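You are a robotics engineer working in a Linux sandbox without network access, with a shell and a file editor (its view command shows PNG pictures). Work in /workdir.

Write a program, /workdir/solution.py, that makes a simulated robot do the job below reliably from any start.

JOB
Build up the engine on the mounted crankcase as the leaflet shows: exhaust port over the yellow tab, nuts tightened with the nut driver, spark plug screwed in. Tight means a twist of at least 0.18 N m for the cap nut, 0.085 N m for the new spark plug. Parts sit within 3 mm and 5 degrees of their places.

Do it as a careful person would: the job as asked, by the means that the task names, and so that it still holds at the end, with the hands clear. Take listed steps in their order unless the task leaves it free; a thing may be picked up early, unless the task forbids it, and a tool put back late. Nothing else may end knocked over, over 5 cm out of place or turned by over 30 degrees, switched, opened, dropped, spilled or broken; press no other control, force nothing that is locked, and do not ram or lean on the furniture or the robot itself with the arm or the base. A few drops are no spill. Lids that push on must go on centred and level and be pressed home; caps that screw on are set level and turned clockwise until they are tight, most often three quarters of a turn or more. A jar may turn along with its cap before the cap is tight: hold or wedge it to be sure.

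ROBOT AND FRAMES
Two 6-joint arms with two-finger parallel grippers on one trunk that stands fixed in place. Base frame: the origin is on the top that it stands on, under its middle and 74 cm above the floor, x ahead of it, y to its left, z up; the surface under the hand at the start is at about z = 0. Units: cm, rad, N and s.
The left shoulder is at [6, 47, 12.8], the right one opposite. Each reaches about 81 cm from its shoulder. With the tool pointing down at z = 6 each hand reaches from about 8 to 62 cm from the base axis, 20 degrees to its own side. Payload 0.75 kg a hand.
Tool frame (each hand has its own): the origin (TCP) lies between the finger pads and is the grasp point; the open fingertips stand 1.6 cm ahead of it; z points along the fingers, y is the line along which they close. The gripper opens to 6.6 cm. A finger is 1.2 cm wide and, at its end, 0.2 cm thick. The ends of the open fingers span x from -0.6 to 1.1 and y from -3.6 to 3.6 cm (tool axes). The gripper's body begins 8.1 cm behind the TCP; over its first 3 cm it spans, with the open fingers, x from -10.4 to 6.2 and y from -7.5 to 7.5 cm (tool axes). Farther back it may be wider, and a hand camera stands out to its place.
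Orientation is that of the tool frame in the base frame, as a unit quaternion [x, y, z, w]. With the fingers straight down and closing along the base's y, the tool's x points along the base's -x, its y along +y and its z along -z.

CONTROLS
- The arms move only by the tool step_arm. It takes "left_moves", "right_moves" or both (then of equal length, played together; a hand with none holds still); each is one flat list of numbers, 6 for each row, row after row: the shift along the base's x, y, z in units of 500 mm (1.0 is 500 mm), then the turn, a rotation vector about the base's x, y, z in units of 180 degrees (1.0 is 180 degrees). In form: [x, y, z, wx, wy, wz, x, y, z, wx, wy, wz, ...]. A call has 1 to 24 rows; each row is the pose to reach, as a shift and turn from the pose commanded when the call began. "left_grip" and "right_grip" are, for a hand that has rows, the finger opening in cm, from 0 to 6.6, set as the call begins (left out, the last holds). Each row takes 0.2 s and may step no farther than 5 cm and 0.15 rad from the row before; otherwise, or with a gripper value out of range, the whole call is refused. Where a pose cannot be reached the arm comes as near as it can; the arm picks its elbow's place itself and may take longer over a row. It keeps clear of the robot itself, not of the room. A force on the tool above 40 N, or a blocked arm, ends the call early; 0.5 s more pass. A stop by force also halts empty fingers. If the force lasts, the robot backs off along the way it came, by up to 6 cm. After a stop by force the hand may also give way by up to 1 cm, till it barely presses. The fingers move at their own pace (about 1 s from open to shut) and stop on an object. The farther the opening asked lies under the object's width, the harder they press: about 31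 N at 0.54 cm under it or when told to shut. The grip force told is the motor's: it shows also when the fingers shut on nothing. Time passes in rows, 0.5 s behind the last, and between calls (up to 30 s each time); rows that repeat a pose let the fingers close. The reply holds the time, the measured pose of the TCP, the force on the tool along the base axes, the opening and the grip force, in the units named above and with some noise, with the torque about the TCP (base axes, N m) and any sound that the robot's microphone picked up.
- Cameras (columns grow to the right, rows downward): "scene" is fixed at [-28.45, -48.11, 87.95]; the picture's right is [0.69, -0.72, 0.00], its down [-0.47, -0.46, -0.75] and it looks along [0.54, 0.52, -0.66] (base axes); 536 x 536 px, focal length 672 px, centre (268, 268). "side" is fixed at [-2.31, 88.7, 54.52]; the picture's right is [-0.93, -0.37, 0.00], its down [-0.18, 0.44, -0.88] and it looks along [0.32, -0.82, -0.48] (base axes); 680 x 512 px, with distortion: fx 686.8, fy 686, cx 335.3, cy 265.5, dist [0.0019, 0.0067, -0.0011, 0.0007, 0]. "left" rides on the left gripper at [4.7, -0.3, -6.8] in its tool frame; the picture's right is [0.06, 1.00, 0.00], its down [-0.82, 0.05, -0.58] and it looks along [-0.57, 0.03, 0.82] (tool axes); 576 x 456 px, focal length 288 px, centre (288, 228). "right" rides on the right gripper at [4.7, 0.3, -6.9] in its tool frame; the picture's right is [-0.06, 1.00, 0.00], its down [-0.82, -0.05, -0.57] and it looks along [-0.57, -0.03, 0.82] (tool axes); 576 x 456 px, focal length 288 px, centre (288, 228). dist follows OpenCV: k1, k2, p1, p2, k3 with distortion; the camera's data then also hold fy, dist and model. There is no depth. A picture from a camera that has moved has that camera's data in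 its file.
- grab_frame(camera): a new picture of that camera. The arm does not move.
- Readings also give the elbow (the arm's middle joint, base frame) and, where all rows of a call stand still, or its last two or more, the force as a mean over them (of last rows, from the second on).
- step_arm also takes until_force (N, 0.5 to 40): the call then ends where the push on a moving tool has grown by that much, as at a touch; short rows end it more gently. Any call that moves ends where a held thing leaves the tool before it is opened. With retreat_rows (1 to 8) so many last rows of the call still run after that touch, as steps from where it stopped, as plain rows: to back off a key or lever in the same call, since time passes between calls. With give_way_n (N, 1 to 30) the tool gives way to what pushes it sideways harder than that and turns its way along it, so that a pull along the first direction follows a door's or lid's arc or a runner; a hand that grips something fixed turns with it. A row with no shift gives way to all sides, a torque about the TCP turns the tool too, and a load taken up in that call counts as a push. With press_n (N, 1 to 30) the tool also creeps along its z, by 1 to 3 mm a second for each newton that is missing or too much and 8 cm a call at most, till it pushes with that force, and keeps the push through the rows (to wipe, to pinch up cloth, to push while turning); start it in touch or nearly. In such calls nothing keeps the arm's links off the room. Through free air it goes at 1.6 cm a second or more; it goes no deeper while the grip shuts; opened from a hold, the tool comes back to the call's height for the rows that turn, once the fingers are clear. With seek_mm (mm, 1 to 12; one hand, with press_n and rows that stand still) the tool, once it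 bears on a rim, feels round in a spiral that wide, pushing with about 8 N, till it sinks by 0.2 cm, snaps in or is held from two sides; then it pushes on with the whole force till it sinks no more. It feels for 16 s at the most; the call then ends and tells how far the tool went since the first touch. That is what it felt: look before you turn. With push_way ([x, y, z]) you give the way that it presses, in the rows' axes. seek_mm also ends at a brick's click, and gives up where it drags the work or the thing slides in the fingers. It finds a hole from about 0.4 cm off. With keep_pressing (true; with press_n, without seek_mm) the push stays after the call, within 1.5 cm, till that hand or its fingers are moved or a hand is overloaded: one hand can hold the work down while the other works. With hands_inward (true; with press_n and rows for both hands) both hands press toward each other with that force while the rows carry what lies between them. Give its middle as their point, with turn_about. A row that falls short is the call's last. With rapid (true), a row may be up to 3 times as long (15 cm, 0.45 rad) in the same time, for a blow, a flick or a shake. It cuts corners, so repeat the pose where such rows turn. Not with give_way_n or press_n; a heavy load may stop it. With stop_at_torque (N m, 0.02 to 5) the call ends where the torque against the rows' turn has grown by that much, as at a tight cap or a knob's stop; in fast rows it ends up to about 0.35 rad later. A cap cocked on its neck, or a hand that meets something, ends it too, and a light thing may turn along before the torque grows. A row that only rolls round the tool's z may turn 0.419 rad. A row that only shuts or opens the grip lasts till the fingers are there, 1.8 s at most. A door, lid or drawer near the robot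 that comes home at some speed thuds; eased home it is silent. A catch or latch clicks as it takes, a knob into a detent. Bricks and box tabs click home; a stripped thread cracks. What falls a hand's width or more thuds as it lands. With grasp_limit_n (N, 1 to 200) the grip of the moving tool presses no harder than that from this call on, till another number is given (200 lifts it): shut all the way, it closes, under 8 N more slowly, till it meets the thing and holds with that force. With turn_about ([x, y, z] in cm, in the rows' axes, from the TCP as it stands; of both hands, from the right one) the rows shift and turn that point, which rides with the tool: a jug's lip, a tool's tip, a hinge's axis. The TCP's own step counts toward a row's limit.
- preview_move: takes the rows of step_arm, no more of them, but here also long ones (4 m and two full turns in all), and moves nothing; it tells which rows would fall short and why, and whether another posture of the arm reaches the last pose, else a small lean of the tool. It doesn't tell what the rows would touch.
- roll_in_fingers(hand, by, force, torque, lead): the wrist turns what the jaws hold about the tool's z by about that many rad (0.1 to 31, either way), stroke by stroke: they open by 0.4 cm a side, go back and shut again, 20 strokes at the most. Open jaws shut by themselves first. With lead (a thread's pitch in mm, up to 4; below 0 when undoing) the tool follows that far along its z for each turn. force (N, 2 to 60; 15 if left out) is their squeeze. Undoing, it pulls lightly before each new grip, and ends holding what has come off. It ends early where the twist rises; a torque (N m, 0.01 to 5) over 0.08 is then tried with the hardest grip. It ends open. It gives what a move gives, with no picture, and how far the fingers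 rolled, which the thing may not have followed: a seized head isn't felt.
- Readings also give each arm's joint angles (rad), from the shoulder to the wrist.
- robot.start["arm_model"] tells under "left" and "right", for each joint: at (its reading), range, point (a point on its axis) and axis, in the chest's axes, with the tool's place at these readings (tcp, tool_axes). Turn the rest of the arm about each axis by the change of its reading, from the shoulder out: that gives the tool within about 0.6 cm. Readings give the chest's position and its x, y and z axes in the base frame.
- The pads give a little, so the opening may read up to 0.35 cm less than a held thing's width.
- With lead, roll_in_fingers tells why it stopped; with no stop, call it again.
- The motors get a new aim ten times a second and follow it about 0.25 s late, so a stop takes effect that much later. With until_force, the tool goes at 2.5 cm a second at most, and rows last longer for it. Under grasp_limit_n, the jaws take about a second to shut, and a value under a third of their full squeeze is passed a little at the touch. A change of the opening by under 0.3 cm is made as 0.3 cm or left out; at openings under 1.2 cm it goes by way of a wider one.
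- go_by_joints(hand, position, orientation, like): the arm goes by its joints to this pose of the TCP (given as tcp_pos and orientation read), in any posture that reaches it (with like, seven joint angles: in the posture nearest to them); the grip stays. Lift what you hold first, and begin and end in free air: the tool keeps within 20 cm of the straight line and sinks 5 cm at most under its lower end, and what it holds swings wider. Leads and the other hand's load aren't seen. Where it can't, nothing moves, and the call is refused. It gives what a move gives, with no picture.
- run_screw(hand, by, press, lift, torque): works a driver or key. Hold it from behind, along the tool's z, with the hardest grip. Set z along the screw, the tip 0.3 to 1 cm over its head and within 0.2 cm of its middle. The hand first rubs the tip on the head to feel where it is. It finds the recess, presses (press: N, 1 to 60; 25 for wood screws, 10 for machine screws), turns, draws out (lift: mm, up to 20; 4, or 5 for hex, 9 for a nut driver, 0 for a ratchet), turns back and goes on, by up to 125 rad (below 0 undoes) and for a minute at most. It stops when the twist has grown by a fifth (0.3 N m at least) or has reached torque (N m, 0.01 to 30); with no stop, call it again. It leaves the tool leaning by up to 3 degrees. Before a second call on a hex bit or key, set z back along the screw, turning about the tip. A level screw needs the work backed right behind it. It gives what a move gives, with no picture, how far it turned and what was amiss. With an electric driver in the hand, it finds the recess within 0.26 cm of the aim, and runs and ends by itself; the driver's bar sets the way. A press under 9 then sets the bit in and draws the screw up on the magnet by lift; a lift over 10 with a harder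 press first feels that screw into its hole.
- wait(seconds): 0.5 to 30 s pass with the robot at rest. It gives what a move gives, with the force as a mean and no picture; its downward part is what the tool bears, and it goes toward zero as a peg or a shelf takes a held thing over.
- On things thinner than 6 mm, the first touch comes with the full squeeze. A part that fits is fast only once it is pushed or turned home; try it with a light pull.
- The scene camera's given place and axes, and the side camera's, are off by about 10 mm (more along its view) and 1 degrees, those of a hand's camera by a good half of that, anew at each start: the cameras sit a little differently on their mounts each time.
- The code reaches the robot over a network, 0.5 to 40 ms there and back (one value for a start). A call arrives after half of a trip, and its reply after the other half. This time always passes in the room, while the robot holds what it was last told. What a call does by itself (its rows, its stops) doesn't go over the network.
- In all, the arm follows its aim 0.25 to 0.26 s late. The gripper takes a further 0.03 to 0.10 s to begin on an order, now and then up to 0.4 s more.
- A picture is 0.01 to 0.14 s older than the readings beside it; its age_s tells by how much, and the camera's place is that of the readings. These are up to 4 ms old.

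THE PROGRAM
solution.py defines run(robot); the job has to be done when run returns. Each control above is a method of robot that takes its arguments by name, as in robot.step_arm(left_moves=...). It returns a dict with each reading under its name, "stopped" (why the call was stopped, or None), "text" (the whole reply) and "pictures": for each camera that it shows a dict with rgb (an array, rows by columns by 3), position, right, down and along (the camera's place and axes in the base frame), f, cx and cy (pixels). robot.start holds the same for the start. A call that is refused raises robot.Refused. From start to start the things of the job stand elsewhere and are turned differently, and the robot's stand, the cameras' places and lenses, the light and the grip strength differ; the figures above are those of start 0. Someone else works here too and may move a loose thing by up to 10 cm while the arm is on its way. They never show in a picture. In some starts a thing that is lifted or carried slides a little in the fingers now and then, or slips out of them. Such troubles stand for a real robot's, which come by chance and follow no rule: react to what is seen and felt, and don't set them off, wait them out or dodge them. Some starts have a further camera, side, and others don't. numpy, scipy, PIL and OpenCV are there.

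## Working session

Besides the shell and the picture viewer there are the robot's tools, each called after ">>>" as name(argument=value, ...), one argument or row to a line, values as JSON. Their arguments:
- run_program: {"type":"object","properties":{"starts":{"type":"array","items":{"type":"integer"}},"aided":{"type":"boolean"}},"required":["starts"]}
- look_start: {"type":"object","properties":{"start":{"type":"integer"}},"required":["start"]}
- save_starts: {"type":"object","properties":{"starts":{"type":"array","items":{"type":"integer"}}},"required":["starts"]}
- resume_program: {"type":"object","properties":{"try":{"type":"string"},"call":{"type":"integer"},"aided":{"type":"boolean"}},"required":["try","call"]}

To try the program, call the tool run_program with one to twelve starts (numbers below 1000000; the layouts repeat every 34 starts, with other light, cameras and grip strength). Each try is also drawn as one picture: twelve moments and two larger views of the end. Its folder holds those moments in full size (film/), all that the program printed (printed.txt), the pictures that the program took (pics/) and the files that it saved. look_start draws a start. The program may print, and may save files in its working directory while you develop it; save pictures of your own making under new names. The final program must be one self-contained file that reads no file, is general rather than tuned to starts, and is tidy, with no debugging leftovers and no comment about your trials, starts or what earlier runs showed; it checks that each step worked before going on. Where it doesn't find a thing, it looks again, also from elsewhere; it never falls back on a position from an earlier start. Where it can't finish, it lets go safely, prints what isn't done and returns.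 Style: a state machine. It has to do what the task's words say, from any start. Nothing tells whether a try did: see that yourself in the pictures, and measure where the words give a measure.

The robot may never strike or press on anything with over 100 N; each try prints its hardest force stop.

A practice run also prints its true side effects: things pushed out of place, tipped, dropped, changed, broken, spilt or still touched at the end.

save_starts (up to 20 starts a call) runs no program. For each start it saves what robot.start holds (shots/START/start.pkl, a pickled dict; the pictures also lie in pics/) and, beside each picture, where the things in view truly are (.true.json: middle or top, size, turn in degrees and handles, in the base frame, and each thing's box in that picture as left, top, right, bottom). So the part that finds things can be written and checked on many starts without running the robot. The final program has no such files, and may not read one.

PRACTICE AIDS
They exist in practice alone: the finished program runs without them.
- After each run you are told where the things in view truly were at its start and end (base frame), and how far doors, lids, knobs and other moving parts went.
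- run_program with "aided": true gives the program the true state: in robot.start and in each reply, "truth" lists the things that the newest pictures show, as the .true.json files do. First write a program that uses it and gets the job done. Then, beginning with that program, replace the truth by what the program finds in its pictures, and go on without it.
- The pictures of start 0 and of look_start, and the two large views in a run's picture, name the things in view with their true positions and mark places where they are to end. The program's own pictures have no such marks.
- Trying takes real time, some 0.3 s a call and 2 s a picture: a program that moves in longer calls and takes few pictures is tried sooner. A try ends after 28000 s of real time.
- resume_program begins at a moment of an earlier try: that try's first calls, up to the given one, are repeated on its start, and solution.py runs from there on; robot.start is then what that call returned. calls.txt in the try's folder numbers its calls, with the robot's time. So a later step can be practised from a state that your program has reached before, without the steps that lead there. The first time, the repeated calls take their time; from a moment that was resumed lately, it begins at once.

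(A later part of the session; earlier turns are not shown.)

```bash
cd /workdir; cat src/i_scene.py src/j_plan.py
```

```text
# ----------------------------------------------------------------------------- where everything is


class Scene:
    """The things on the table, and how to find them in views."""

    def __init__(self):
        self.crankcase, self.leaflet = make_crankcase(), make_leaflet()
        self.rest, self.board = make_board("gasket rest", 8.5, 4, 0.6), make_board("peg board", 8.5, 5, 1.6)
        self.stand = make_board("driver stand", 3.6, 3.6, STAND_TOP)
        self.gaskets = [make_gasket("base gasket", 2.14, GREEN), make_gasket("head gasket", 2.04, BROWN)]
        self.barrel, self.head, self.plug, self.driver = make_barrel(), make_head(), make_plug(), make_driver()
        self.nuts = [make_nut(k + 1) for k in range(4)]
        self.supports = [self.crankcase, self.board, self.rest, self.stand]
        self.things = [*self.supports, self.leaflet, *self.gaskets, self.barrel, self.head, self.driver, self.plug, *self.nuts]
        self.dismissed = []

    def bulk(self, *ignored):
        return ROBOT_BOXES + [item for thing in self.things if thing not in ignored for item in thing.bulk()]

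    def level(self, thing, point):
        """How high the thing's underside is if its middle is at a point."""
        for support in self.supports:
            if support.pose is not None and thing not in self.supports:
                _, low, high = support.boxes[0]
                if np.all(abs(support.pose.local(np.r_[point[:2], 0])[:2]) < high[:2]):
                    held = {(self.rest, gasket): REST_TOP for gasket in self.gaskets} | {(self.stand, self.driver): STAND_FLOOR}
                    return held.get((support, thing), high[2])
        return 0.0

    def tint(self, thing, pose, views):
        """How well the colours in the views bear out a pose."""
        total = 0.0
        for point, colour in thing.tints:
            seen = [view.colours(pose([point]))[0] @ colour for view in views if view.shows(view.project(pose(point)))
                    and (thing is not self.barrel or not thing.shape.hides(np.array([point]), pose.local(view.camera.p))[0])]
            total += np.median(seen) if seen else np.nan
        return float(np.clip(np.nan_to_num(total), -1, 1))

    def locate(self, thing, chart, count=3):
        """The best fit of a thing anywhere on a chart."""
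        grid = [chart.place(column, row) for column in range(0, chart.size[0], 10) for row in range(0, chart.size[1], 10)]
        reach = max(2 * chart.cell, thing.radius / 25) * FOCAL / min(view.camera.p[2] for view in chart.views)
        best = (-np.inf, None)
        for rest, level in itertools.product(thing.rests, {self.level(thing, point) for point in grid}):
            rest = (Pose(-rest(thing.centre) * (1, 1, 0)) @ rest).raised(level)
            period = 2 * np.pi / (thing.turns if abs(rest.R[2, 2]) > 0.9 else 1)
            for _, guess in chart.search(thing.shape, rest, period, count):
                if abs(self.level(thing, guess(thing.centre)) - level) > 0.1:
                    continue
                fit = fit_outline(chart.views, thing.shape, guess, vec(0.3, 0.3, 0.05, 0.003, 0.003, 0.05), (reach + 1, reach / 2 + 2, 2))
                for k in range(round(2 * np.pi / period)):
                    pose = fit.pose @ upright((0, 0, 0), k * period)
                    score = fit.share * fit.count / (fit.count + 30) + 0.4 * self.tint(thing, pose, chart.views)
                    best = max(best, (score, Fit(pose, fit.share, fit.count)), key=lambda item: item[0])
        trace("located", thing.name, best[0], best[1] and best[1].share)
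        return best[1]

    def oddness(self, view, ignored):
        """How much each pixel stands out from the bare top that it should show, and where that can be told."""
        labels = np.ones((ROWS, COLUMNS), np.uint8)
        for k, support in enumerate(self.supports):
            for pose, low, high in support.bulk()[:1]:
                view.paint(labels, pose(box_points(low, high, 6)), 0)
                view.paint(labels, pose(square(*high)), k + 2)
        tops = [support.boxes[0][1] for support in self.supports]
        for pose, low, high in self.bulk(*ignored):
            if not any(low is top for top in tops):
                view.paint(labels, pose(box_points(low, high, 6)), 0)
        image = np.log(view.rgb + np.float32(12))
        odd, usable = np.zeros((2, ROWS, COLUMNS), np.float32)
        for label in np.unique(labels[labels > 0]):
            region = cv2.erode((labels == label) * view.free, np.ones((5, 5))).astype(np.float32)
            plain = region * (table_mask(view.rgb) if label == 1 else 1)
            fair = plain
            for _ in range(3):
                difference = image - smooth(image * plain[..., None], 14) / (smooth(plain, 14)[..., None] + 1e-4)
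                light = difference.mean(-1)
                here = np.minimum(np.hypot(norm(difference - light[..., None]) / 0.16, np.maximum(light, 0) / 0.5), 1)
                plain = fair * (1.05 - here)
            odd, usable = odd + region * here, usable + region
        return odd, usable * view.weight()

    def leads(self, chart, sought, size):
        """Places on the chart where something small lies that is not accounted for, the likeliest first."""
        maps = [self.oddness(view, sought) for view in chart.views]
        found = []
        for level in (0.0, PLATE_TOP, self.board.boxes[0].high[2]):
            odd = sum(chart.warp(view, value * weight, level + 1.15) for view, (value, weight) in zip(chart.views, maps))
            seen = sum(chart.warp(view, weight, level + 1.15) for view, (_, weight) in zip(chart.views, maps))
            middle, around = (smooth(odd, sigma / chart.cell) / (smooth(seen, sigma / chart.cell) + 0.15) for sigma in (size, 2.5))
            score = middle - around
            found += [(score[row, column], np.r_[chart.place(column, row), level]) for row, column in peaks(score, 0.7 / chart.cell, 40)
                      if self.level(sought[0], chart.place(column, row)) == level]
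        places = []
        for score, place in sorted(found, key=lambda item: -item[0]):
            if score > 0.2 and all(norm((place - other)[:2]) > 1.2 for other in places + self.dismissed):
                places.append(place)
                trace("lead", score, place)
        return places

    def candidates(self, thing, chart):
        """Poses on a chart at which a lost thing may be, the likeliest first."""
        if thing.small:
            centred = Pose(-thing.centre) if thing is self.plug else Pose()
            return [upright(place) @ centred for place in self.leads(chart, [thing], 0.7 if thing is self.plug else 0.28)[:5]]
        fit = self.locate(thing, chart)
        return [fit.pose] if fit else []

    def find_all(self, views):
        """Finds the things on the table. The small ones are placed only roughly."""
        chart = Chart(views, *TABLE, 0.14)
        for thing in [*self.supports, self.leaflet, *self.gaskets, self.barrel, self.head, self.driver]:
            home = self.rest if thing in self.gaskets else self.stand if thing is self.driver else None
            fit = self.locate(thing, chart.around(home.pose.p, home.radius + 2) if home else chart)
            if fit is None or fit.share < 0.3:
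                raise Trouble("the %s is not to be seen" % thing.name)
            thing.pose = fit.pose
        if self.leaflet.pose.local(0 * Z)[1] > 0:
            self.leaflet.pose = self.leaflet.pose @ upright(0 * Z, np.pi)
        fits = [self.locate(self.plug, chart.around(place, 5)) for place in self.leads(chart, [self.plug], 0.7)[:2]]
        self.plug.pose = max(filter(None, fits), key=lambda fit: fit.share, default=Fit(None, 0, 0)).pose
        for nut, place in zip(self.nuts, self.leads(chart, self.nuts, 0.28)):
            nut.pose = upright(place)

    def rim(self, thing):
        """The height of the studs, the nut or the stand that a thing is on or in."""
        for base, radius, rim in ((self.crankcase, 3.6, STUD_TOP + NUT * (thing is self.driver)), (self.stand, 1, STAND_TOP)):
            if norm(base.pose.local(thing.pose.p)[:2]) < radius:
                return rim
        return 0.0

    def lift_for(self, thing):
        """How far a thing has to be lifted straight up to be free."""
        return max(HOVER, self.rim(thing) + 1.2 - thing.pose.p[2])

    def rise_over(self, thing, tool):
        """How far a hand at a thing has to rise for its fingertips to be level with the top of it and its place."""
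        return max(thing.pose(thing.points)[:, 2].max(), self.rim(thing)) - tool(finger_points(0))[:, 2].min()


def hollow_end(pose, views):
    """Above zero if a cap nut's hole is where its pose has it, below if it is at the other end, None if no end shows."""
    signs = []
    for z, outward in ((0.02, -1), (NUT - 0.2, 1)):
        darkness = [np.median(view.colours(pose(ring(0.55, z, 12))).mean(1)) - np.median(view.colours(pose(ring(0.17, z, 12))).mean(1))
                    for view in views if outward * unit(view.camera.p - pose(z * Z)) @ pose.R[:, 2] > 0.35]
        if darkness:
            signs.append(outward * (0.34 - max(darkness)))
    trace("hollow", signs)
    return sum(signs) if signs else None


# ----------------------------------------------------------------------------- choosing a hand and a grasp

Plan = collections.namedtuple("Plan", "cost arm grasp seat")
HOVER = 2.0


class Place:
    """Where a thing is to go: poses on a base, which it enters from above over a depth, some with a twist."""

    def __init__(self, base, poses, depth=0.0, twist=0.0):
        self.base, self.poses, self.depth, self.twist = base, poses, depth, twist

    def seats(self):
        return [(self.base.pose if self.base else Pose()) @ pose for pose in self.poses]


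def seats_round(point, count):
    return [upright(point, k * 2 * np.pi / count) for k in range(count)]


class Planner:
    """Weighs the ways to take a thing and to put it down among the other things."""

    def __init__(self, scene, arms, thing):
        self.arms, self.thing, self.known = arms, thing, {}
        self.things, self.room = Room(scene.bulk(thing)), Room(scene.bulk(thing) + [box(200, 200, -9, 0)])

    def effort(self, arm, poses, width, touch=0.0):
        """How awkward some poses of the hand are; infinite if it can't take one of them."""
        cost = np.mean([strain(arm, pose) for pose in poses])
        if cost < np.inf and np.all(abs(np.diff([arm.joints_for(pose) for pose in poses], axis=0)) < 1.2):
            fingers, body = np.min([self.room.gaps(arm, pose, width) for pose in poses], 0)
            if fingers > 0.02 - touch and body > 0.5:
                return cost + max(0, 1 - fingers / 0.35) + 2 * max(0, 1 - body / 2.5)
        return np.inf

    def taking(self, arm, grasp, pose, lift):
        tool = pose @ grasp.tool
        if tool.R[2, 2] > -0.45 or not arm.reaches(tool):
            return np.inf
        rise = pose(self.thing.points)[:, 2].max() - tool(TIP)[2]
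        poses = [tool.raised(lift)] + [over(arm, tool, height) for height in (0, 1, rise / 2 + 1, rise + HOVER)]
        return grasp.cost + 3 * (1 + tool.R[2, 2]) + self.effort(arm, poses, self.thing.opening(grasp))

    def putting(self, arm, grasp, place, seat):
        """The cost of setting the thing on a seat with a grasp."""
        tool = seat @ grasp.tool
        if tool.R[2, 2] > -0.1 or abs(tool.R[2, 1]) > 0.3:
            return np.inf
        key = (arm.side, *np.round(np.r_[tool.p, tool.R.ravel()], 2))
            poses = [tool.raised(place.depth + HOVER), tool.raised(place.depth), tool]
            poses += [about(seat.p, -share * place.twist) @ tool for share in (0.5, 1) if place.twist]
            blind = max(0, -tool.R[2, 0] - 0.2)
            self.known[key] = np.inf if not all(arm.reaches(pose) for pose in poses) else \
                2 * (1 + tool.R[2, 2]) + 2 * blind + self.effort(arm, poses, self.thing.opening(grasp), touch=0.15)

    def best_seat(self, arm, grasp, place):
        return min(((self.putting(arm, grasp, place, seat), seat) for seat in place.seats()), key=lambda item: item[0])

    def transfer(self, pose, place, lift, good=0.0):
        """The best plan for one hand to take the thing from a pose to a place, or None."""
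        options = [(grasp.cost + 3 * (1 + (pose.R @ grasp.tool.R)[2, 2]), grasp) for grasp in self.thing.grasps()]
        best = Plan(np.inf, None, None, None)
        for (least, grasp), arm in itertools.product(sorted(options, key=lambda item: item[0]), self.arms):
            if max(least, good) < best.cost and any((seat.R @ grasp.tool.R)[2, 2] < -0.1 for seat in place.seats()):
                cost = self.taking(arm, grasp, pose, lift)
                if cost < best.cost:
                    more, seat = self.best_seat(arm, grasp, place)
                    best = min(best, Plan(cost + more, arm, grasp, seat), key=lambda plan: plan.cost)
        return best if best.arm else None

    def free_places(self, near):
        """Clear places on the table, in each way that the thing can rest, with a seat for each heading."""
        spots = np.array([(x, y, 0.0) for x in range(12, 48, 3) for y in range(-36, 37, 3)])
        spots = spots[(self.things.distance(spots) > self.thing.radius + 4.5) & (norm(spots - near * (1, 1, 0)) > 3)]
        for spot in sorted(spots, key=lambda spot: norm(spot - near) + abs(spot[1]) / 2)[:21:10]:
            for rest in self.thing.rests:
                centred = Pose(-rest(self.thing.centre) * (1, 1, 0)) @ rest
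                yield [seat @ centred for seat in seats_round(spot, 8)]

    def stop_at(self, seats):
        """A place on the table with these seats, and with those that look the same."""
        return Place(None, [seat @ spin for seat in seats for spin in seats_round(0 * Z, self.thing.turns)])

    def relay(self, pose, place, lift):
        """A plan that takes the thing to a spot on the table, if possible one from which it can go on to the place."""
        first = None
        for seats in self.free_places(pose.p):
            plan = self.transfer(pose, self.stop_at(seats), lift, 3.0)
            first = first or plan
            if plan:
                onward = [(plan.cost, seat) for seat in seats for plan in [self.transfer(seat, place, HOVER, 3.0)] if plan]
                for _, seat in sorted(onward, key=lambda item: item[0]):
                    plan = self.transfer(pose, self.stop_at([seat]), lift)
                    if plan:
                        return plan
        return first

    def strokes(self, pose):
        """The hand and the grasp that turn the thing farthest where it stands: (arm, first tool pose, angle, grasp)."""
        height, depths, widths = self.thing.grip[:3]
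        best = (-np.inf,)
        for arm, pitch in itertools.product(self.arms, (0, -15, -30, -45, -60)):
            grasp = Grasp(hand_at(height * Z, 0, pitch * DEG) @ Pose(depths[0] * Z), widths[0], 0)
            run, last = [], None
            for yaw in np.arange(720, 0, -10) * DEG:
                tool = upright(pose.p, yaw) @ grasp.tool
                q = arm.joints_for(tool)
                if not arm.reaches(tool, 0.07) or self.effort(arm, [tool], self.thing.opening(grasp)) == np.inf:
                    run = []
                    continue
                run, last = (run if run and abs(q - last).max() < 0.6 else []) + [tool], q
                merit = (len(run) - 1) * 10 + pitch
                if merit > best[0]:
                    best = (merit, arm, run[0], (len(run) - 1) * 10 * DEG, grasp)
        return best[1:]
```

```bash
cd /workdir; cat src/k_cell.py src/l_hands.py
```

```text
# ----------------------------------------------------------------------------- moving about and looking

# Poses of the left hand that together show its half of the table: x, y, z, yaw, pitch and lean.
SURVEY = [(37, 44, 30, 90, -5, 0), (29, 17, 30, 80, 25, 0), (17, 22, 30, 40, 25, 0), (28, 33, 30, -30, -5, -15),
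          (30, 36, 30, -90, 25, 15), (16, 13, 30, 160, -5, 0), (38, 16, 30, 180, 25, 15), (35, 25, 30, 180, 25, 0)]
ANY_PITCH, ANY_TURN = (15, 0, 28, -12, -25), (0, 20, -20, 45, -45, 90, -90, 135, -135, 180)


class Hold:
    """A thing in a hand: its pose in the tool's frame, and the tool's axes that were level and upright when it was taken."""

    def __init__(self, arm, thing):
        self.arm, self.thing, self.width = arm, thing, arm.width
        self.pose = arm.tool.inv() @ thing.pose
        self.pose.p[1] -= self.pose(thing.centre)[1]
        up = unit(arm.tool.R[2] * (1, 0, 1))
        self.axes = np.c_[np.cross(Y, up), Y, up]

    @property
    def grasp(self):
        return Grasp(self.pose.inv(), self.width, 0)

    @property
    def where(self):
        return self.arm.tool @ self.pose


class Lookout:
    """Moves the hands among the things, and finds the things with the hands' cameras."""

    def __init__(self, robot):
        self.arms = [Arm(robot, "left"), Arm(robot, "right")]
        self.scene, self.hold = Scene(), None
        self.views, self.finger_views = [], []
        self.engine_error = {}

    def other(self, arm):
        return self.arms[arm.side == "left"]

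    def park(self, arm):
        goal = Pose((30, -50 * arm.sign, 32), pointing_down(0))
        if norm(arm.tool.p - goal.p) > 5:
            self.travel(arm, goal)

    def travel(self, arm, goal, grip=None):
        """Takes a hand, with what it holds, to a pose on a clear way."""
        if goal.p[1] * arm.sign > -32:
            self.park(self.other(arm))
        carried = [self.hold.thing] if self.hold else []
        load = self.hold.pose(self.hold.thing.points) if self.hold and self.hold.arm is arm else None
        room = Room(self.scene.bulk(*carried) + arm_boxes(self.other(arm)))
        for q in route(arm, room, goal, max(arm.width, grip or 0), load):
            arm.swing(arm.tool_at(q), grip)

    def sweep(self, shift=0.0):
        """Views of the whole table from high above, by one hand after the other."""
        views = []
        for arm in self.arms:
            self.park(arm)
        for arm in self.arms:
            mirror = -arm.sign
            for k, (x, y, z, yaw, pitch, lean) in enumerate(SURVEY):
                tilt = pointing_down(mirror * (yaw + 4 * shift) * DEG, pitch * DEG, mirror * lean * DEG)
                arm.swing(Pose((x, mirror * (y + shift), z), tilt), OPEN)
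                views.append(arm.look())
                if k == 0 and len(self.finger_views) < 2:
                    arm.set_grip(2.0)
                    self.finger_views.append(arm.look())
                    arm.set_grip(OPEN)
            arm.swing(Pose((30, 50 * mirror, 32), pointing_down(0)))
        return views

    def viewpoint(self, arm, point, yaw, distance, pitches=ANY_PITCH, turns=ANY_TURN):
        """A clear pose from which the arm's camera sees the point, with the hand as near to the yaw as may be."""
        room = Room(self.scene.bulk())
        for farther, aside, pitch in itertools.product((0, 4, 9), turns, pitches):
            R, eye = pointing_down(yaw + aside * DEG, pitch * DEG), arm.camera_on_tool()
            tool = Pose(point - R @ eye((distance + farther) * unit(vec(0, -0.3, 1))), R)
            sight = np.linspace(point, tool(eye.p), 24)
            inside = room.distance(sight) < 0
            if strain(arm, tool) < 0.5 and room.clearance(arm, tool, OPEN) > 1.5 and not inside[np.argmin(inside):].any():
                return tool
        return None

    def look_at(self, point, distance, asides=(0,), yaw=None, **options):
        """Views of a point by the nearer hand, turned aside from a yaw or from the way that it reaches out."""
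        for arm in sorted(self.arms, key=lambda arm: norm(arm.shoulder - point)):
            ahead, views = np.arctan2(*(point - arm.shoulder)[1::-1]) if yaw is None else yaw, []
            for aside in asides:
                tool = self.viewpoint(arm, point, ahead + aside * DEG, distance, **options)
                if tool is not None:
                    self.travel(arm, tool, OPEN)
                    views.append(arm.look())
            if views:
                return views
        return []

    def survey(self):
        """Calibrates the arms and finds the things."""
        for arm in self.arms:
            arm.anchor()
        self.views += self.sweep(len(self.views) / 8)
        calibrate(self.arms, self.views, self.finger_views)
        self.scene.find_all(self.views)

    def measure_crankcase(self):
        """Takes close views of the studs from all round, and notes how each arm is off there."""
        crankcase, close = self.scene.crankcase, []
        point = crankcase.pose((0, 0, 14.5))
        for arm in self.arms:
            outward = np.arctan2(*(point - arm.shoulder)[1::-1])
            for aside, pitches in ((0, (-10, -25)), (60, (10, -10, -25)), (120, (25, 35)), (-60, (-10, -25)), (-120, (25, 35))):
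                tool = self.viewpoint(arm, point, outward + aside * DEG, 15, pitches, np.sign(aside) * vec(0, -15, -30))
                if tool is not None:
                    self.travel(arm, tool, OPEN)
                    close.append(arm.look())
        calibrate(self.arms, self.views + close, self.finger_views)
        fit = fit_outline(close, crankcase.shape, crankcase.pose, vec(1, 1, 0.1, 0.002, 0.002, 0.1), (10, 8, 6, 4, 3, 2))
        trace("crank", fit.pose.p, fit.pose.yaw / DEG, fit.share, len(close))
        if fit.share < 0.35:
            raise Trouble("the studs are not to be seen")
        crankcase.pose = fit.pose
        for arm in self.arms:
            own = [view for view in close if view.arm is arm] or close
            seen = fit_outline(own, crankcase.shape, fit.pose, vec(0.2, 0.2, 0.2, 0.003, 0.003, 0.02), (3, 2, 2)).pose
            self.engine_error[arm.side] = seen @ fit.pose.inv()
            trace("crank", arm.side, fit.pose.to(seen)[:3])

    def confirm(self, thing, views, shift=0.3, rise=0.05, tilt=0.01):
        """Refits a thing near its known pose. Returns whether the views show it there."""
        guesses = [thing.pose] + [thing.pose.moved(0.7 * shift * way) for way in (X, Y, -X, -Y)]
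        reaches = (5, 3, 2) if thing.small else (10, 7, 4, 2.5, 2)
        fit = max((fit_outline(views, thing.shape, guess, vec(shift, shift, rise, tilt, tilt, 0.1), reaches) for guess in guesses),
                  key=lambda fit: fit.share * fit.count)
        tint = self.scene.tint(thing, fit.pose, views)
        trace("confirm", thing.name, fit.share, fit.count, "tint", tint, thing.pose.to(fit.pose)[:3], thing.pose.to(fit.pose)[3:] / DEG)
        if fit.share < 0.42 or fit.count < 15 or (thing in self.scene.gaskets and tint < 0.15):
            return False
        thing.pose = fit.pose
        return True

    def inspect(self, thing):
        """Looks closely at where a thing should be, and measures how it lies. Returns whether it is there."""
        point = thing.pose(thing.centre)
        if not thing.small:
            views = self.look_at(point, 11 + thing.radius, pitches=(-25, -15, -35) if thing is self.scene.driver else ANY_PITCH)
            return bool(views) and self.confirm(thing, views, 0.6, 0.1)
        views = self.look_at(point, 12, (0, 90))
        if not views or point[2] > DECK:
            return bool(views) and self.confirm(thing, views, 0.2, 0.3)
        fit = self.scene.locate(thing, Chart(views, point[:2] - thing.radius - 1.2, point[:2] + thing.radius + 1.2, 0.05), 2)
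        if fit is None or fit.share * fit.count / (fit.count + 30) < 0.3:
            return False
        thing.pose = fit.pose
        return thing is self.scene.plug or self.tell_ends(thing, views)

    def tell_ends(self, nut, views):
        """Finds out at which end a cap nut is open."""
        axis = nut.pose.R[:, 2]
        if abs(axis[2]) < 0.7:
            for way in (axis, -axis):
                views = views + self.look_at(nut.pose(nut.centre), 12, yaw=np.arctan2(way[1], way[0]),
                                             pitches=(-20, -10, -30), turns=(0, 20, -20, 35, -35))
        hollow = hollow_end(nut.pose, views)
        if hollow is None:
            return False
        if hollow < 0:
            nut.pose = nut.pose @ Pose(NUT * Z, turn(np.pi * Y))
        return self.confirm(nut, views, 0.15)

    def search(self, thing):
        """Looks for a thing round its last place, then all over the table."""
        for near in ([] if thing.pose is None else [thing.pose(thing.centre) * (1, 1, 0)]) + [None]:
            thing.pose = None
            if near is None:
                chart = Chart(self.sweep(3.0), *TABLE, 0.14)
            else:
                chart = Chart(self.look_at(near, 24, (0, 100, -100)), near[:2] - 15, near[:2] + 15, 0.12)
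            for pose in self.scene.candidates(thing, chart) if chart.views else []:
                thing.pose = pose
                if self.inspect(thing):
                    return
                self.scene.dismissed.append(pose(thing.centre))
        thing.pose, self.scene.dismissed = None, []
        raise Trouble("the %s is nowhere to be seen" % thing.name)


# ----------------------------------------------------------------------------- handling things

STUD_END = Shape(turned((0.345, NUT_SEAT - STUD_TOP), (0.335, 0)), gap=0.08)
SIXTH = np.pi / 3


class Hands(Lookout):
    """Takes things, puts them in their places, and screws them home."""

    def planner(self, thing):
        return Planner(self.scene, self.arms, thing)

    def hover_over(self, arm, thing, tool, opening):
        """Brings the open hand over a thing, and measures the thing from there."""
        self.travel(arm, over(arm, tool, self.scene.rise_over(thing, tool) + HOVER), opening)
        if not self.confirm(thing, [arm.look()], tilt=0.02):
            raise Trouble("the %s is not where it was" % thing.name)

    def reach_round(self, arm, thing, tool):
        """Lowers the open fingers round a thing."""
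        rise = self.scene.rise_over(thing, tool)
        heights = [rise + HOVER, rise + 0.5] + [rise / 2] * int(1.4 < rise < 5) + [0]
        for start, end in zip(heights, heights[1:]):
            *via, pose = shaft(arm, tool, start, end)
            arm.lower(pose, TIP, thing.grip.slack / 6 if end else 0.12, via)

    def withdraw(self, arm, thing, tool):
        """Raises the open fingers from round a thing."""
        *via, pose = shaft(arm, tool, 0, self.scene.rise_over(thing, tool) + HOVER, 0.8)
        if arm.glide(pose, 1.2, via):
            raise Trouble("the %s hand met something on its way up" % arm.side)

    def take(self, thing, arm, grasp):
        self.hover_over(arm, thing, thing.pose @ grasp.tool, thing.opening(grasp))
        tool, lift = thing.pose @ grasp.tool, self.scene.lift_for(thing)
        self.reach_round(arm, thing, tool)
        arm.set_grip(0, thing.grip.squeeze)
        trace("gripped", arm.width, grasp.width, arm.tool.to(tool)[:3])
        if not -0.4 < arm.width - grasp.width < 0.15:
            arm.set_grip(thing.opening(grasp))
            self.withdraw(arm, thing, tool)
            raise Trouble("the fingers did not close on the %s as they should" % thing.name)
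        self.hold = Hold(arm, thing)
        if arm.glide(arm.tool.raised(lift), 0.7):
            raise Trouble("the %s did not come up" % thing.name)
        self.check_hold()

    def still_holds(self):
        return self.hold is not None and abs(self.hold.arm.width - self.hold.width) < 0.35

    def check_hold(self):
        """Measures how the held thing lies in the fingers. Returns the view."""
        hold, thing = self.hold, self.hold.thing
        if not self.still_holds():
            raise Trouble("the %s slipped out of the fingers" % thing.name)
        view, pads = hold.arm.look(), hold.pose(thing.grip.height * Z)
        guesses = [hold.pose.moved(shift * hold.axes[:, 0]) for shift in (0, 0.2, -0.2)]
        guesses += [hold.pose @ upright(0 * Z, SIXTH / 2)] * thing.small
        guesses += [Pose(pads, turn(angle * DEG * Y)) @ Pose(-pads) @ hold.pose for angle in (8, -8, 16, -16, 24, -24, 32, -32, 40, -40)]
        reaches, best = (6, 4, 2.5, 2) if thing.small else (16, 12, 8, 6, 4, 2.5, 2), None
        for guess in guesses:
            fit = fit_outline([view], thing.shape, view.tool @ guess, thing.grip.play, reaches, view.tool.R @ hold.axes)
            if best is None or fit.share * fit.count > 1.15 * best.share * best.count:
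                best = fit
        change = hold.pose.to(view.tool.inv() @ best.pose)
        trace("in hand", change[:3], change[3:] / DEG, best.share, best.count, hold.arm.width)
        if best.share > 0.3:
            hold.pose = view.tool.inv() @ best.pose
        return view

    def sight(self, place, seat, view):
        """Where a seat is for the hand that took the view."""
        scene = self.scene
        if place.base is None:
            return seat
        if place.base is scene.stand:
            before = scene.stand.pose
            if not self.confirm(scene.stand, [view], 0.5):
                raise Trouble("the driver's stand is not where it was")
            return scene.stand.pose @ before.inv() @ seat
        error = self.engine_error[view.arm.side]
        if seat.p[2] > NUT_SEAT - 0.3:
            fit = fit_outline([view], scene.head.shape, error @ scene.head.pose, vec(0.15, 0.15, 0.1, 0.003, 0.003, 0.02), (6, 4, 2.5, 2))
            trace("head", (error @ scene.head.pose).to(fit.pose)[:3], (error @ scene.head.pose).to(fit.pose)[5] / DEG, fit.share, fit.count)
            if fit.share > 0.35 and fit.count > 40:
                error = fit.pose @ scene.head.pose.inv()
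        seat = error @ seat
        if self.hold.thing in scene.nuts:
            end = upright(seat.p + (STUD_TOP - place.poses[0].p[2]) * Z)
            fit = fit_outline([view], STUD_END, end, vec(0.06, 0.06, 0.01, 0, 0, 0), (3, 2, 2))
            trace("stud", end.to(fit.pose)[:3], fit.share, fit.count)
            seat = seat.moved(end.to(fit.pose)[:3] * (fit.share > 0.5))
        return seat

    def put(self, place):
        """Carries the held thing to a place, sets it in and lets go."""
        hold, arm, thing = self.hold, self.hold.arm, self.hold.thing
        cost, planned = self.planner(thing).best_seat(arm, hold.grasp, place)
        if cost == np.inf:
            raise Trouble("the %s can't be put in its place as it is held" % thing.name)
        self.travel(arm, (planned @ hold.grasp.tool).raised(place.depth + HOVER))
        for attempt in range(4):
            seat = self.sight(place, planned, self.check_hold())
            tool = seat @ hold.grasp.tool
            for height in (1.0, 0.45):
                arm.lower(tool.raised(place.depth + height), hold.pose.p, 0.05 if place.depth else 0.2)
            if self.enter(place, seat, seek=attempt > 1):
                break
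            if arm.glide(tool.raised(place.depth + HOVER), 0.5):
                raise Trouble("the %s did not come up again" % thing.name)
        else:
            raise Trouble("the %s does not go into its place" % thing.name)
        if not place.twist:
            self.slide_home(place, seat)
        tool, thing.pose = arm.tool, hold.where if place.twist else planned
        arm.set_grip(thing.opening(hold.grasp), 200)
        trace("released", seat.to(hold.where)[:3], tool.to(arm.tool)[:3])
        self.hold = None
        self.withdraw(arm, thing, tool)
        return arm

    def enter(self, place, seat, seek):
        """Feels the held thing into the mouth of its place. Returns whether it is in."""
        hold, arm = self.hold, self.hold.arm
        if not place.depth:
            return True
        height = max(place.depth - 0.65, -0.3)
        tool = (seat @ hold.grasp.tool).raised(height)
        stopped = arm.glide(tool, 0.3, rest=1)
        trace("probe", seat.to(hold.where)[:3], "asked", height, arm.force)
        if seek and not stopped and hold.where.p[2] > seat.p[2] + place.depth - 0.25:
            arm.press(7, seek_mm=4)
            tool = tool.moved(arm.tool.to(tool)[:3] * (-1, -1, 0))
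            trace("sought", seat.to(hold.where)[:3])
        if stopped or (place.twist and arm.twist(tool, tool(hold.pose.p), place.twist, 0.1, height + 0.3, rest=1)):
            raise Trouble("the hand was stopped at the place of the %s" % hold.thing.name)
        trace("entered", seat.to(hold.where)[:3], seat.to(hold.where)[3:] / DEG, arm.force)
        if hold.thing.small:
            return self.resists_pull()
        self.check_hold()
        return hold.where.p[2] < seat.p[2] + (0.5 if place.twist else place.depth - 0.3)

    def resists_pull(self):
        """Tries with a light pull whether a thread has caught."""
        arm, low = self.hold.arm, self.hold.arm.tool
        arm.glide(low.raised(0.8), 0.4, rest=1)
        rise = arm.tool.p[2] - low.p[2]
        trace("pulled", rise, arm.force, arm.width)
        if rise < 0.4:
            arm.glide(low, 0.4)
        return rise < 0.4 and self.still_holds()

    def slide_home(self, place, seat):
        """Guides the held thing down to its seat, and presses where it sticks."""
        hold, arm = self.hold, self.hold.arm
        tool = seat @ hold.grasp.tool
        last = max(seat.p[2] - tool(finger_points(0))[:, 2].min(), 0) if hold.thing in self.scene.gaskets else -0.15
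        for height in [*np.arange(place.depth - 1.8, last + 0.5, -1.3), last]:
            if arm.glide(tool.raised(height), 0.5):
                raise Trouble("the %s was stopped on its way home" % hold.thing.name)
            if hold.where.p[2] > seat.p[2] + height + 0.3:
                arm.glide(tool.raised(height), 0.5, insist=True, rest=1)
            if hold.where.p[2] > seat.p[2] + height + 0.45 and place.depth:
                arm.press(8, seek_mm=3)
                trace("pressed", seat.to(hold.where)[:3])
            if hold.where.p[2] > seat.p[2] + height + 0.45:
                raise Trouble("the %s sticks on its way home" % hold.thing.name)
            arm.settle(tool.raised(height), hold.pose.p, 0.1 if hold.thing in self.scene.gaskets else 0.25, tries=2)

    def screw(self, thing, seat, torque):
        """Turns the plug, or the driver that stands on a nut, stroke by stroke till it has reached its seat and the torque."""
        arm, first, span, grasp = self.planner(thing).strokes(seat)
        opening = thing.opening(grasp)

        def hand(angle):
            return about(centre, -angle) @ Pose(centre - seat.p) @ first

        def progress(pose):
            """How far a pose is turned clockwise from the beginning of a stroke."""
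            return wrap((first @ grasp.tool.inv()).yaw - pose.yaw - span / 2) + span / 2

        centre = self.engine_error[arm.side](seat.p)
        rise = self.scene.rise_over(thing, first) + HOVER
        at = gate = min(np.linspace(0, span, 13), key=lambda angle: 0.1 * angle + max(
            strain(arm, pose) + 3 * pose.R[2, 2] for pose in shaft(arm, hand(angle), 0, rise, 2.5)))
        self.hover_over(arm, thing, hand(at), opening)
        trace("standing", (thing.pose.p - centre), thing.pose.tilt / DEG, arm.side, span / DEG, np.arccos(-first.R[2, 2]) / DEG)
        self.reach_round(arm, thing, hand(at))
        begin, stroke = progress(thing.pose) % SIXTH, span // SIXTH * SIXTH
        step = 0.4 if first.R[2, 2] < -0.99 else 0.22
        turned = 0.0
        while turned < 10 * 2 * np.pi:
            if arm.twist(hand(at), centre, begin - at, step, grip=opening, wait=2):
                raise Trouble("the hand was stopped on its way back")
            trace("back", hand(begin).to(arm.tool)[:3], hand(begin).to(arm.tool)[3:] / DEG)
            stopped = arm.twist(hand(begin), centre, span - begin, step, grip=0, wait=3, grasp_limit_n=12, stop_at_torque=0.6 * torque)
            at = progress(arm.tool @ grasp.tool.inv())
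            turned += at - begin
            trace("stroke", turned / DEG, hand(at).to(arm.tool)[:3], hand(at).to(arm.tool)[3:] / DEG, arm.width, arm.torque, arm.force)
            if abs(arm.width - grasp.width) > 0.5:
                raise Trouble("the fingers lost the %s" % thing.name)
            if stopped:
                arm.set_grip(opening)
                arm.anchor()
                begin = at - SIXTH * (at > span - 25 * DEG and at > SIXTH)
                arm.twist(hand(at), centre, begin - at - 1e-3, 0.14)
                arm.lower(hand(begin), TIP, 0.08)
                arm.set_grip(0, 200)
                base = arm.torque
                for k in range(12):
                    at = begin + 2.5 * DEG * (k + 1)
                    arm.twist(hand(at - 2.5 * DEG), centre, 2.5 * DEG, rest=1)
                    trace("tighten", k, "lag", (at - progress(arm.tool @ grasp.tool.inv())) / DEG, "M", arm.torque, base, arm.width, hand(at).to(arm.tool)[:3], arm.force)
                    if arm.torque > OVER * torque:
                        break
                else:
                    begin = at % SIXTH
                    continue
                at = progress(arm.tool @ grasp.tool.inv())
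                arm.glide(hand(at - 1.5 * DEG))
                arm.set_grip(opening)
                thing.pose = upright(seat.p, (arm.tool @ grasp.tool.inv()).yaw)
                arm.twist(hand(at), centre, gate - at + 1e-3, step)
                self.withdraw(arm, thing, hand(gate))
                return arm
            begin = span - stroke
        raise Trouble("the %s does not get tight" % thing.name)


OVER = 1.7
```

```bash
cd /workdir; cat src/m_job.py; cat dev/y1.py dev/lg.sh dev/ed.py; cat solution.py
```

```text
# ----------------------------------------------------------------------------- the job

# A step puts a thing in a place. With a torque it is then screwed down, by so much travel, till it is that tight.
Step = collections.namedtuple("Step", "words thing place torque travel", defaults=(0.0, 0.0))
LEAD_IN, NUT_TORQUE, PLUG_TORQUE, TRIES = 0.25, 0.18, 0.085, 7


def leaflet_steps(scene):
    steps = []
    for part, height, count in ((scene.gaskets[0], DECK, 4), (scene.barrel, BARREL_SEAT, 1),
                                (scene.gaskets[1], HEAD_SEAT - GASKET, 4), (scene.head, HEAD_SEAT, 4)):
        steps.append(Step("fit the " + part.name, part, Place(scene.crankcase, seats_round(height * Z, count), STUD_TOP - height)))
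    for nut, stud in zip(scene.nuts, STUDS):
        place = Place(scene.crankcase, seats_round(np.r_[stud, STUD_TOP - LEAD_IN], 24), LEAD_IN + 0.05, 45 * DEG)
        steps.append(Step("start " + nut.name, nut, place))
    for nut in scene.nuts:
        place = Place(nut, seats_round(0 * Z, 6), NUT, 60 * DEG)
        steps.append(Step("tighten " + nut.name, scene.driver, place, NUT_TORQUE, STUD_TOP - LEAD_IN - NUT_SEAT))
    steps.append(Step("put the driver back", scene.driver, Place(scene.stand, seats_round(STAND_FLOOR * Z, 6), STAND_TOP - STAND_FLOOR)))
    place = Place(scene.head, seats_round((HEAD - LEAD_IN) * Z, 24), LEAD_IN + 0.05, 45 * DEG)
    return steps + [Step("screw in the spark plug", scene.plug, place, PLUG_TORQUE, PLUG_THREAD - LEAD_IN)]


class Job:
    """The state machine: each state is a method that returns the next state."""

    def __init__(self, robot):
        self.hands, self.refused = Hands(robot), robot.Refused
        self.scene = self.hands.scene
        self.steps = leaflet_steps(self.scene)
        self.target, self.failures, self.tight = None, 0, False

    @property
    def step(self):
        return self.steps[0]

    def run(self, state):
        while state:
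            trace("==", state.__name__, self.steps and self.step.words)
            try:
                state = state()
            except (Trouble, self.refused) as trouble:
                print("Trouble: %s." % trouble)
                trace("TROUBLE", trouble)
                self.failures += 1
                state = self.recover if self.failures < TRIES else self.give_up if self.failures < TRIES + 2 else self.report

    def survey(self):
        self.hands.survey()
        self.hands.measure_crankcase()
        return self.find

    def find(self):
        thing = self.step.thing
        return self.decide if thing.pose is not None and self.hands.inspect(thing) else self.search

    def search(self):
        self.hands.search(self.step.thing)
        return self.decide

    def decide(self):
        """The thing has just been seen: is it in its place, and tight?"""
        thing, place = self.step.thing, self.step.place
        seat = min(place.seats(), key=lambda seat: norm(seat.to(thing.pose)[3:]))
        miss = seat.to(thing.pose)
        trace("off seat", miss[:3], miss[3:] / DEG)
        if norm(miss[:2]) > 0.6 or not -0.5 - self.step.travel < miss[2] < 0.45 or thing.pose.tilt > 7 * DEG \
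                or (not place.twist and thing is not self.scene.driver and abs(miss[5]) > 8 * DEG):
            return self.take
        if self.step.torque and not self.tight:
            return self.screw
        thing.pose = upright(seat.p - self.step.travel * Z, thing.pose.yaw if thing.turns == 6 else seat.yaw)
        if thing is self.scene.driver and self.step.torque:
            place.base.pose = thing.pose
        return self.advance

    def advance(self):
        done = self.steps.pop(0)
        print("Done: %s." % done.words)
        self.failures, self.tight = 0, False
        if not self.steps:
            return self.finish
        return self.decide if self.step.thing is done.thing else self.find

    def take(self):
        thing, place = self.step.thing, self.step.place
        planner, lift = self.hands.planner(thing), self.scene.lift_for(thing)
        plan, self.target = planner.transfer(thing.pose, place, lift), place
        if plan is None:
            self.failures += 1
            plan = planner.relay(thing.pose, place, lift) if self.failures < TRIES else None
            if plan is None:
                raise Trouble("no hand can take the %s as it lies" % thing.name)
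            self.target = Place(None, [plan.seat])
        trace("plan", plan.arm.side, plan.cost, plan.grasp.width, plan.grasp.cost, "tilts", *(np.arccos(-(p @ plan.grasp.tool).R[2, 2]) / DEG for p in (thing.pose, plan.seat)), self.target is place)
        self.hands.take(thing, plan.arm, plan.grasp)
        return self.put

    def put(self):
        arm = self.hands.put(self.target)
        return self.check(arm) if self.target is self.step.place else self.find

    def check(self, arm):
        return self.decide if self.hands.confirm(self.step.thing, [arm.look()], 0.2, 0.3, 0.03) else self.find

    def screw(self):
        step = self.step
        arm = self.hands.screw(step.thing, step.place.seats()[0].raised(-step.travel), step.torque)
        self.tight = True
        return self.check(arm)

    def recover(self):
        hands = self.hands
        for arm in hands.arms:
            arm.anchor()
        if not hands.engine_error:
            return self.survey
        if hands.still_holds():
            hands.check_hold()
            return self.put if self.failures % 2 else self.set_down
        if hands.hold:
            hands.hold.thing.pose, hands.hold = upright(hands.hold.where.p * (1, 1, 0)), None
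            return self.search
        return self.find

    def set_down(self):
        """Puts the held thing on the table, to take it anew."""
        hold = self.hands.hold
        planner = self.hands.planner(hold.thing)
        for place in map(planner.stop_at, planner.free_places(hold.where.p)):
            if planner.best_seat(hold.arm, hold.grasp, place)[0] < np.inf:
                self.target = place
                return self.put
        raise Trouble("there is no place to set down the %s" % hold.thing.name)

    def give_up(self):
        for arm in self.hands.arms:
            arm.anchor()
        if self.hands.still_holds():
            self.set_down()
            self.hands.put(self.target)
        return self.finish

    def finish(self):
        for arm in self.hands.arms:
            self.hands.park(arm)
        return self.report

    def report(self):
        print("Not done: %s." % "; ".join(step.words for step in self.steps) if self.steps else "The engine is built.")


def run(robot):
    job = Job(robot)
    job.run(job.survey)
"""the whole job under the harness"""
from harness import *
import glob
KEY={'base gasket':'base gasket','barrel':'barrel','head gasket':'head gasket','head':'cylinder head','spark plug':'plug','nut driver':'teal'}
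def hook(E,job,rob):
    look=E.Arm.look
    def l(s):
        v=look(s)
        if job.steps and job.hands.engine_error:
            th=job.step.thing; key=KEY.get(th.name,'cap nut'); h=job.hands.hold; p=h.where if h else th.pose
            T=[t for t in getattr(rob,'last_truth',[]) if key in t['name']]
            if p is not None and T:
                t=min(T,key=lambda t:E.norm(np.array(t['centre'])-p(th.centre)))
                rob.trace('   truth',t['centre'],t['foot_top_z'],'yaw',t['yaw'],'tilt',t.get('tilt'),'mine',p(th.centre))
            else: rob.trace('   look')
        return v
    E.Arm.look=l
    adv=E.Job.advance; find=E.Job.find
    def advance(s):
        nxt=adv(s); snap(s,rob,'%d'%(14-len(s.steps)),nxt.__name__); return nxt
    E.Job.advance=advance
    sv=E.Job.survey
    def survey(s):
        nxt=sv(s); pickle.dump(strip(s,rob),open('views.pkl','wb')) if False else None; s.hands.views=[]; snap(s,rob,'0','find'); return nxt
    E.Job.survey=survey
def snap(job,rob,name,state):
    for a in job.hands.arms: a.robot=None
    r,job.refused=job.refused,None
    try: pickle.dump((job,rob.n,state),open(f'snap_{name}.pkl','wb'))
    finally:
        job.refused=r
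        for a in job.hands.arms: a.robot=rob
    rob.trace('SNAP',name,'call',rob.n,'real %.0f'%(time.time()-rob.t0))
def start(robot,resume=None):
    E=load_module()
    if resume:
        job,n,state=pickle.load(open(resume,'rb')); rob=Proxy(robot,n); job.refused=robot.Refused
        for a in job.hands.arms: a.robot=rob
        fresh=E.Scene()
        for a,b in zip(job.scene.things,fresh.things):
            pose=a.pose; a.__dict__.update(b.__dict__); a.pose=pose
        job.steps=E.leaflet_steps(job.scene)[-len(job.steps):]
    else:
        rob=Proxy(robot); job=E.Job(rob); state='survey'
    E.trace=rob.trace; record_moves(E); hook(E,job,rob)
    return E,job,rob,state
def limits(E,job,rob,minutes,tries=4):
    E.TRIES=tries; gu=E.Job.give_up; fn=E.Job.find
    def give_up(s):
        nxt=gu(s)
        if len(s.steps)>1 and len(s.steps)<=10: s.steps=s.steps[-1:]; s.failures=0; s.tight=False; return s.find
        return nxt
    E.Job.give_up=give_up
    tr=E.trace
    def trace(*a):
        tr(*a)
        if a[0]=='==' and time.time()-rob.t0>60*minutes: raise TimeUp()
    E.trace=trace
class TimeUp(Exception): pass
def run(robot):
    E,job,rob,state=start(robot); limits(E,job,rob,60)
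    try: job.run(getattr(job,state))
    except TimeUp: rob.trace('TIME UP')
    except Exception: rob.trace(traceback.format_exc()); raise
#!/bin/bash
# lg.sh RUN START FROM TO
awk -v a=$3 -v b=$4 '{n=substr($1,2)+0; if(n>=a&&n<=b) print}' /workdir/runs/$1_start$2/log.txt | grep -v "${5:- miss \| back \[}" | cut -c1-${W:-180}
def sub(path,a,b):
    path='/workdir/src/'+path
    s=open(path).read(); assert s.count(a)==1,(path,s.count(a),a); open(path,'w').write(s.replace(a,b))
import sys; sys.path.insert(0,"/workdir/dev")
from y1 import run
```

```bash
cd /workdir; cat dev/harness.py; ls runs | tail -30; ls runs/017_start8 | head -30; nproc; free -g
```

```text
"""development harness: call counting, tracing, snapshots"""
import sys,os,pickle,time,importlib.util,traceback,json,gzip
import numpy as np
np.set_printoptions(suppress=True,linewidth=200,precision=2)
sys.path[:0]=['/workdir','/workdir/dev']
class Proxy:
    def __init__(s,robot,n=0): s._r=robot; s.start=robot.start; s.Refused=robot.Refused; s.n=n; s.truth={}; s.t=robot.start.get('time',0); s.f=open('log.txt','w'); s.note(robot.start); s.t0=time.time()
    def note(s,o):
        s.t=o.get('time',s.t)
        if o.get('truth'): s.last_truth=o['truth']
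    def __getattr__(s,name):
        fn=getattr(s._r,name)
        def call(**a):
            s.n+=1; o=fn(**a); s.note(o)
            if name not in('step_arm','grab_frame','go_by_joints') or o.get('stopped') or 'press_n' in a:
                extra=[l for l in o['text'].split('\n') if not l.startswith(('left','right','chest','time'))]
                s.trace('  >',name,{k:v for k,v in a.items() if 'moves' not in k},'|',o.get('stopped'),'|',' '.join(extra)[:400])
            elif 'sound' in o['text']: s.trace('  > sound',[l for l in o['text'].split('\n') if 'sound' in l])
            return o
        return call
    def trace(s,*a):
        print('[%d %.0fs]'%(s.n,s.t),*[round(float(x),3) if isinstance(x,(float,np.floating)) else x for x in a],file=s.f,flush=True)
def load_module():
    import build,types
    m=types.ModuleType('eng'); sys.modules['eng']=m; src=build.source(); open('eng_used.py','w').write(src); exec(compile(src,os.path.abspath('eng_used.py'),'exec'),m.__dict__); return m
def snapshot(job,rob,name):
    for a in job.arms: a.robot=None
    try: pickle.dump((job,rob.n),open(f'snap_{name}.pkl','wb'))
    finally:
        for a in job.arms: a.robot=rob
    rob.trace('SNAP',name,'call',rob.n,'real %.0f'%(time.time()-rob.t0))
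def restore(robot,path):
    job,n=pickle.load(open(path,'rb')); rob=Proxy(robot,n)
    for a in job.arms: a.robot=rob
    return job,rob
def start_number(): return int(os.getcwd().split('start')[-1].split('_')[0].split('/')[0])
def true_things(n):
    import glob
    T={}
    for f in glob.glob(f'/workdir/shots/{n%34}/pics/*.true.json'):
        for t in json.load(open(f))['things']: T[t['name'],tuple(t['centre'])]=t
    return list(T.values())

def record_moves(E):
    """log each play for the friction model"""
    play=E.Arm.play; f=open('moves.pkl','wb')
    def p(s,aims,grip=None,**o):
        q0=s.q.copy(); a0=s.ideal_joints(s.aim); r=play(s,aims,grip,**o)
        pickle.dump(dict(side=s.side,n=s.robot.n,q0=q0,a0=a0,aims=np.array([s.ideal_joints(a) for a in aims]),q=s.q.copy(),stop=r,opt=o,grip=grip,width=s.width,force=s.force,moment=s.reply[s.side+'_moment']),f); f.flush(); return r
    E.Arm.play=p
011_start13
011_start22
012_start10
013_start10
014_start10
015_start10
016_start11
016_start14
016_start2
016_start23
016_start25
016_start26
016_start27
016_start30
016_start31
016_start32
016_start4
016_start8
017_start0
017_start1
017_start10
017_start11
017_start13
017_start2
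017_start22
017_start23
017_start26
017_start31
017_start5
017_start8
calls.txt
eng_used.py
film
film.png
log.txt
moves.pkl
pics
printed.txt
snap_0.pkl
snap_1.pkl
snap_10.pkl
snap_11.pkl
snap_12.pkl
snap_13.pkl
snap_14.pkl
snap_2.pkl
snap_3.pkl
snap_4.pkl
snap_5.pkl
snap_6.pkl
snap_7.pkl
snap_8.pkl
snap_9.pkl
solution.py
2
               total        used        free      shared  buff/cache   available
Mem:               3           0           3           0           0           3
Swap:              0           0           0
```

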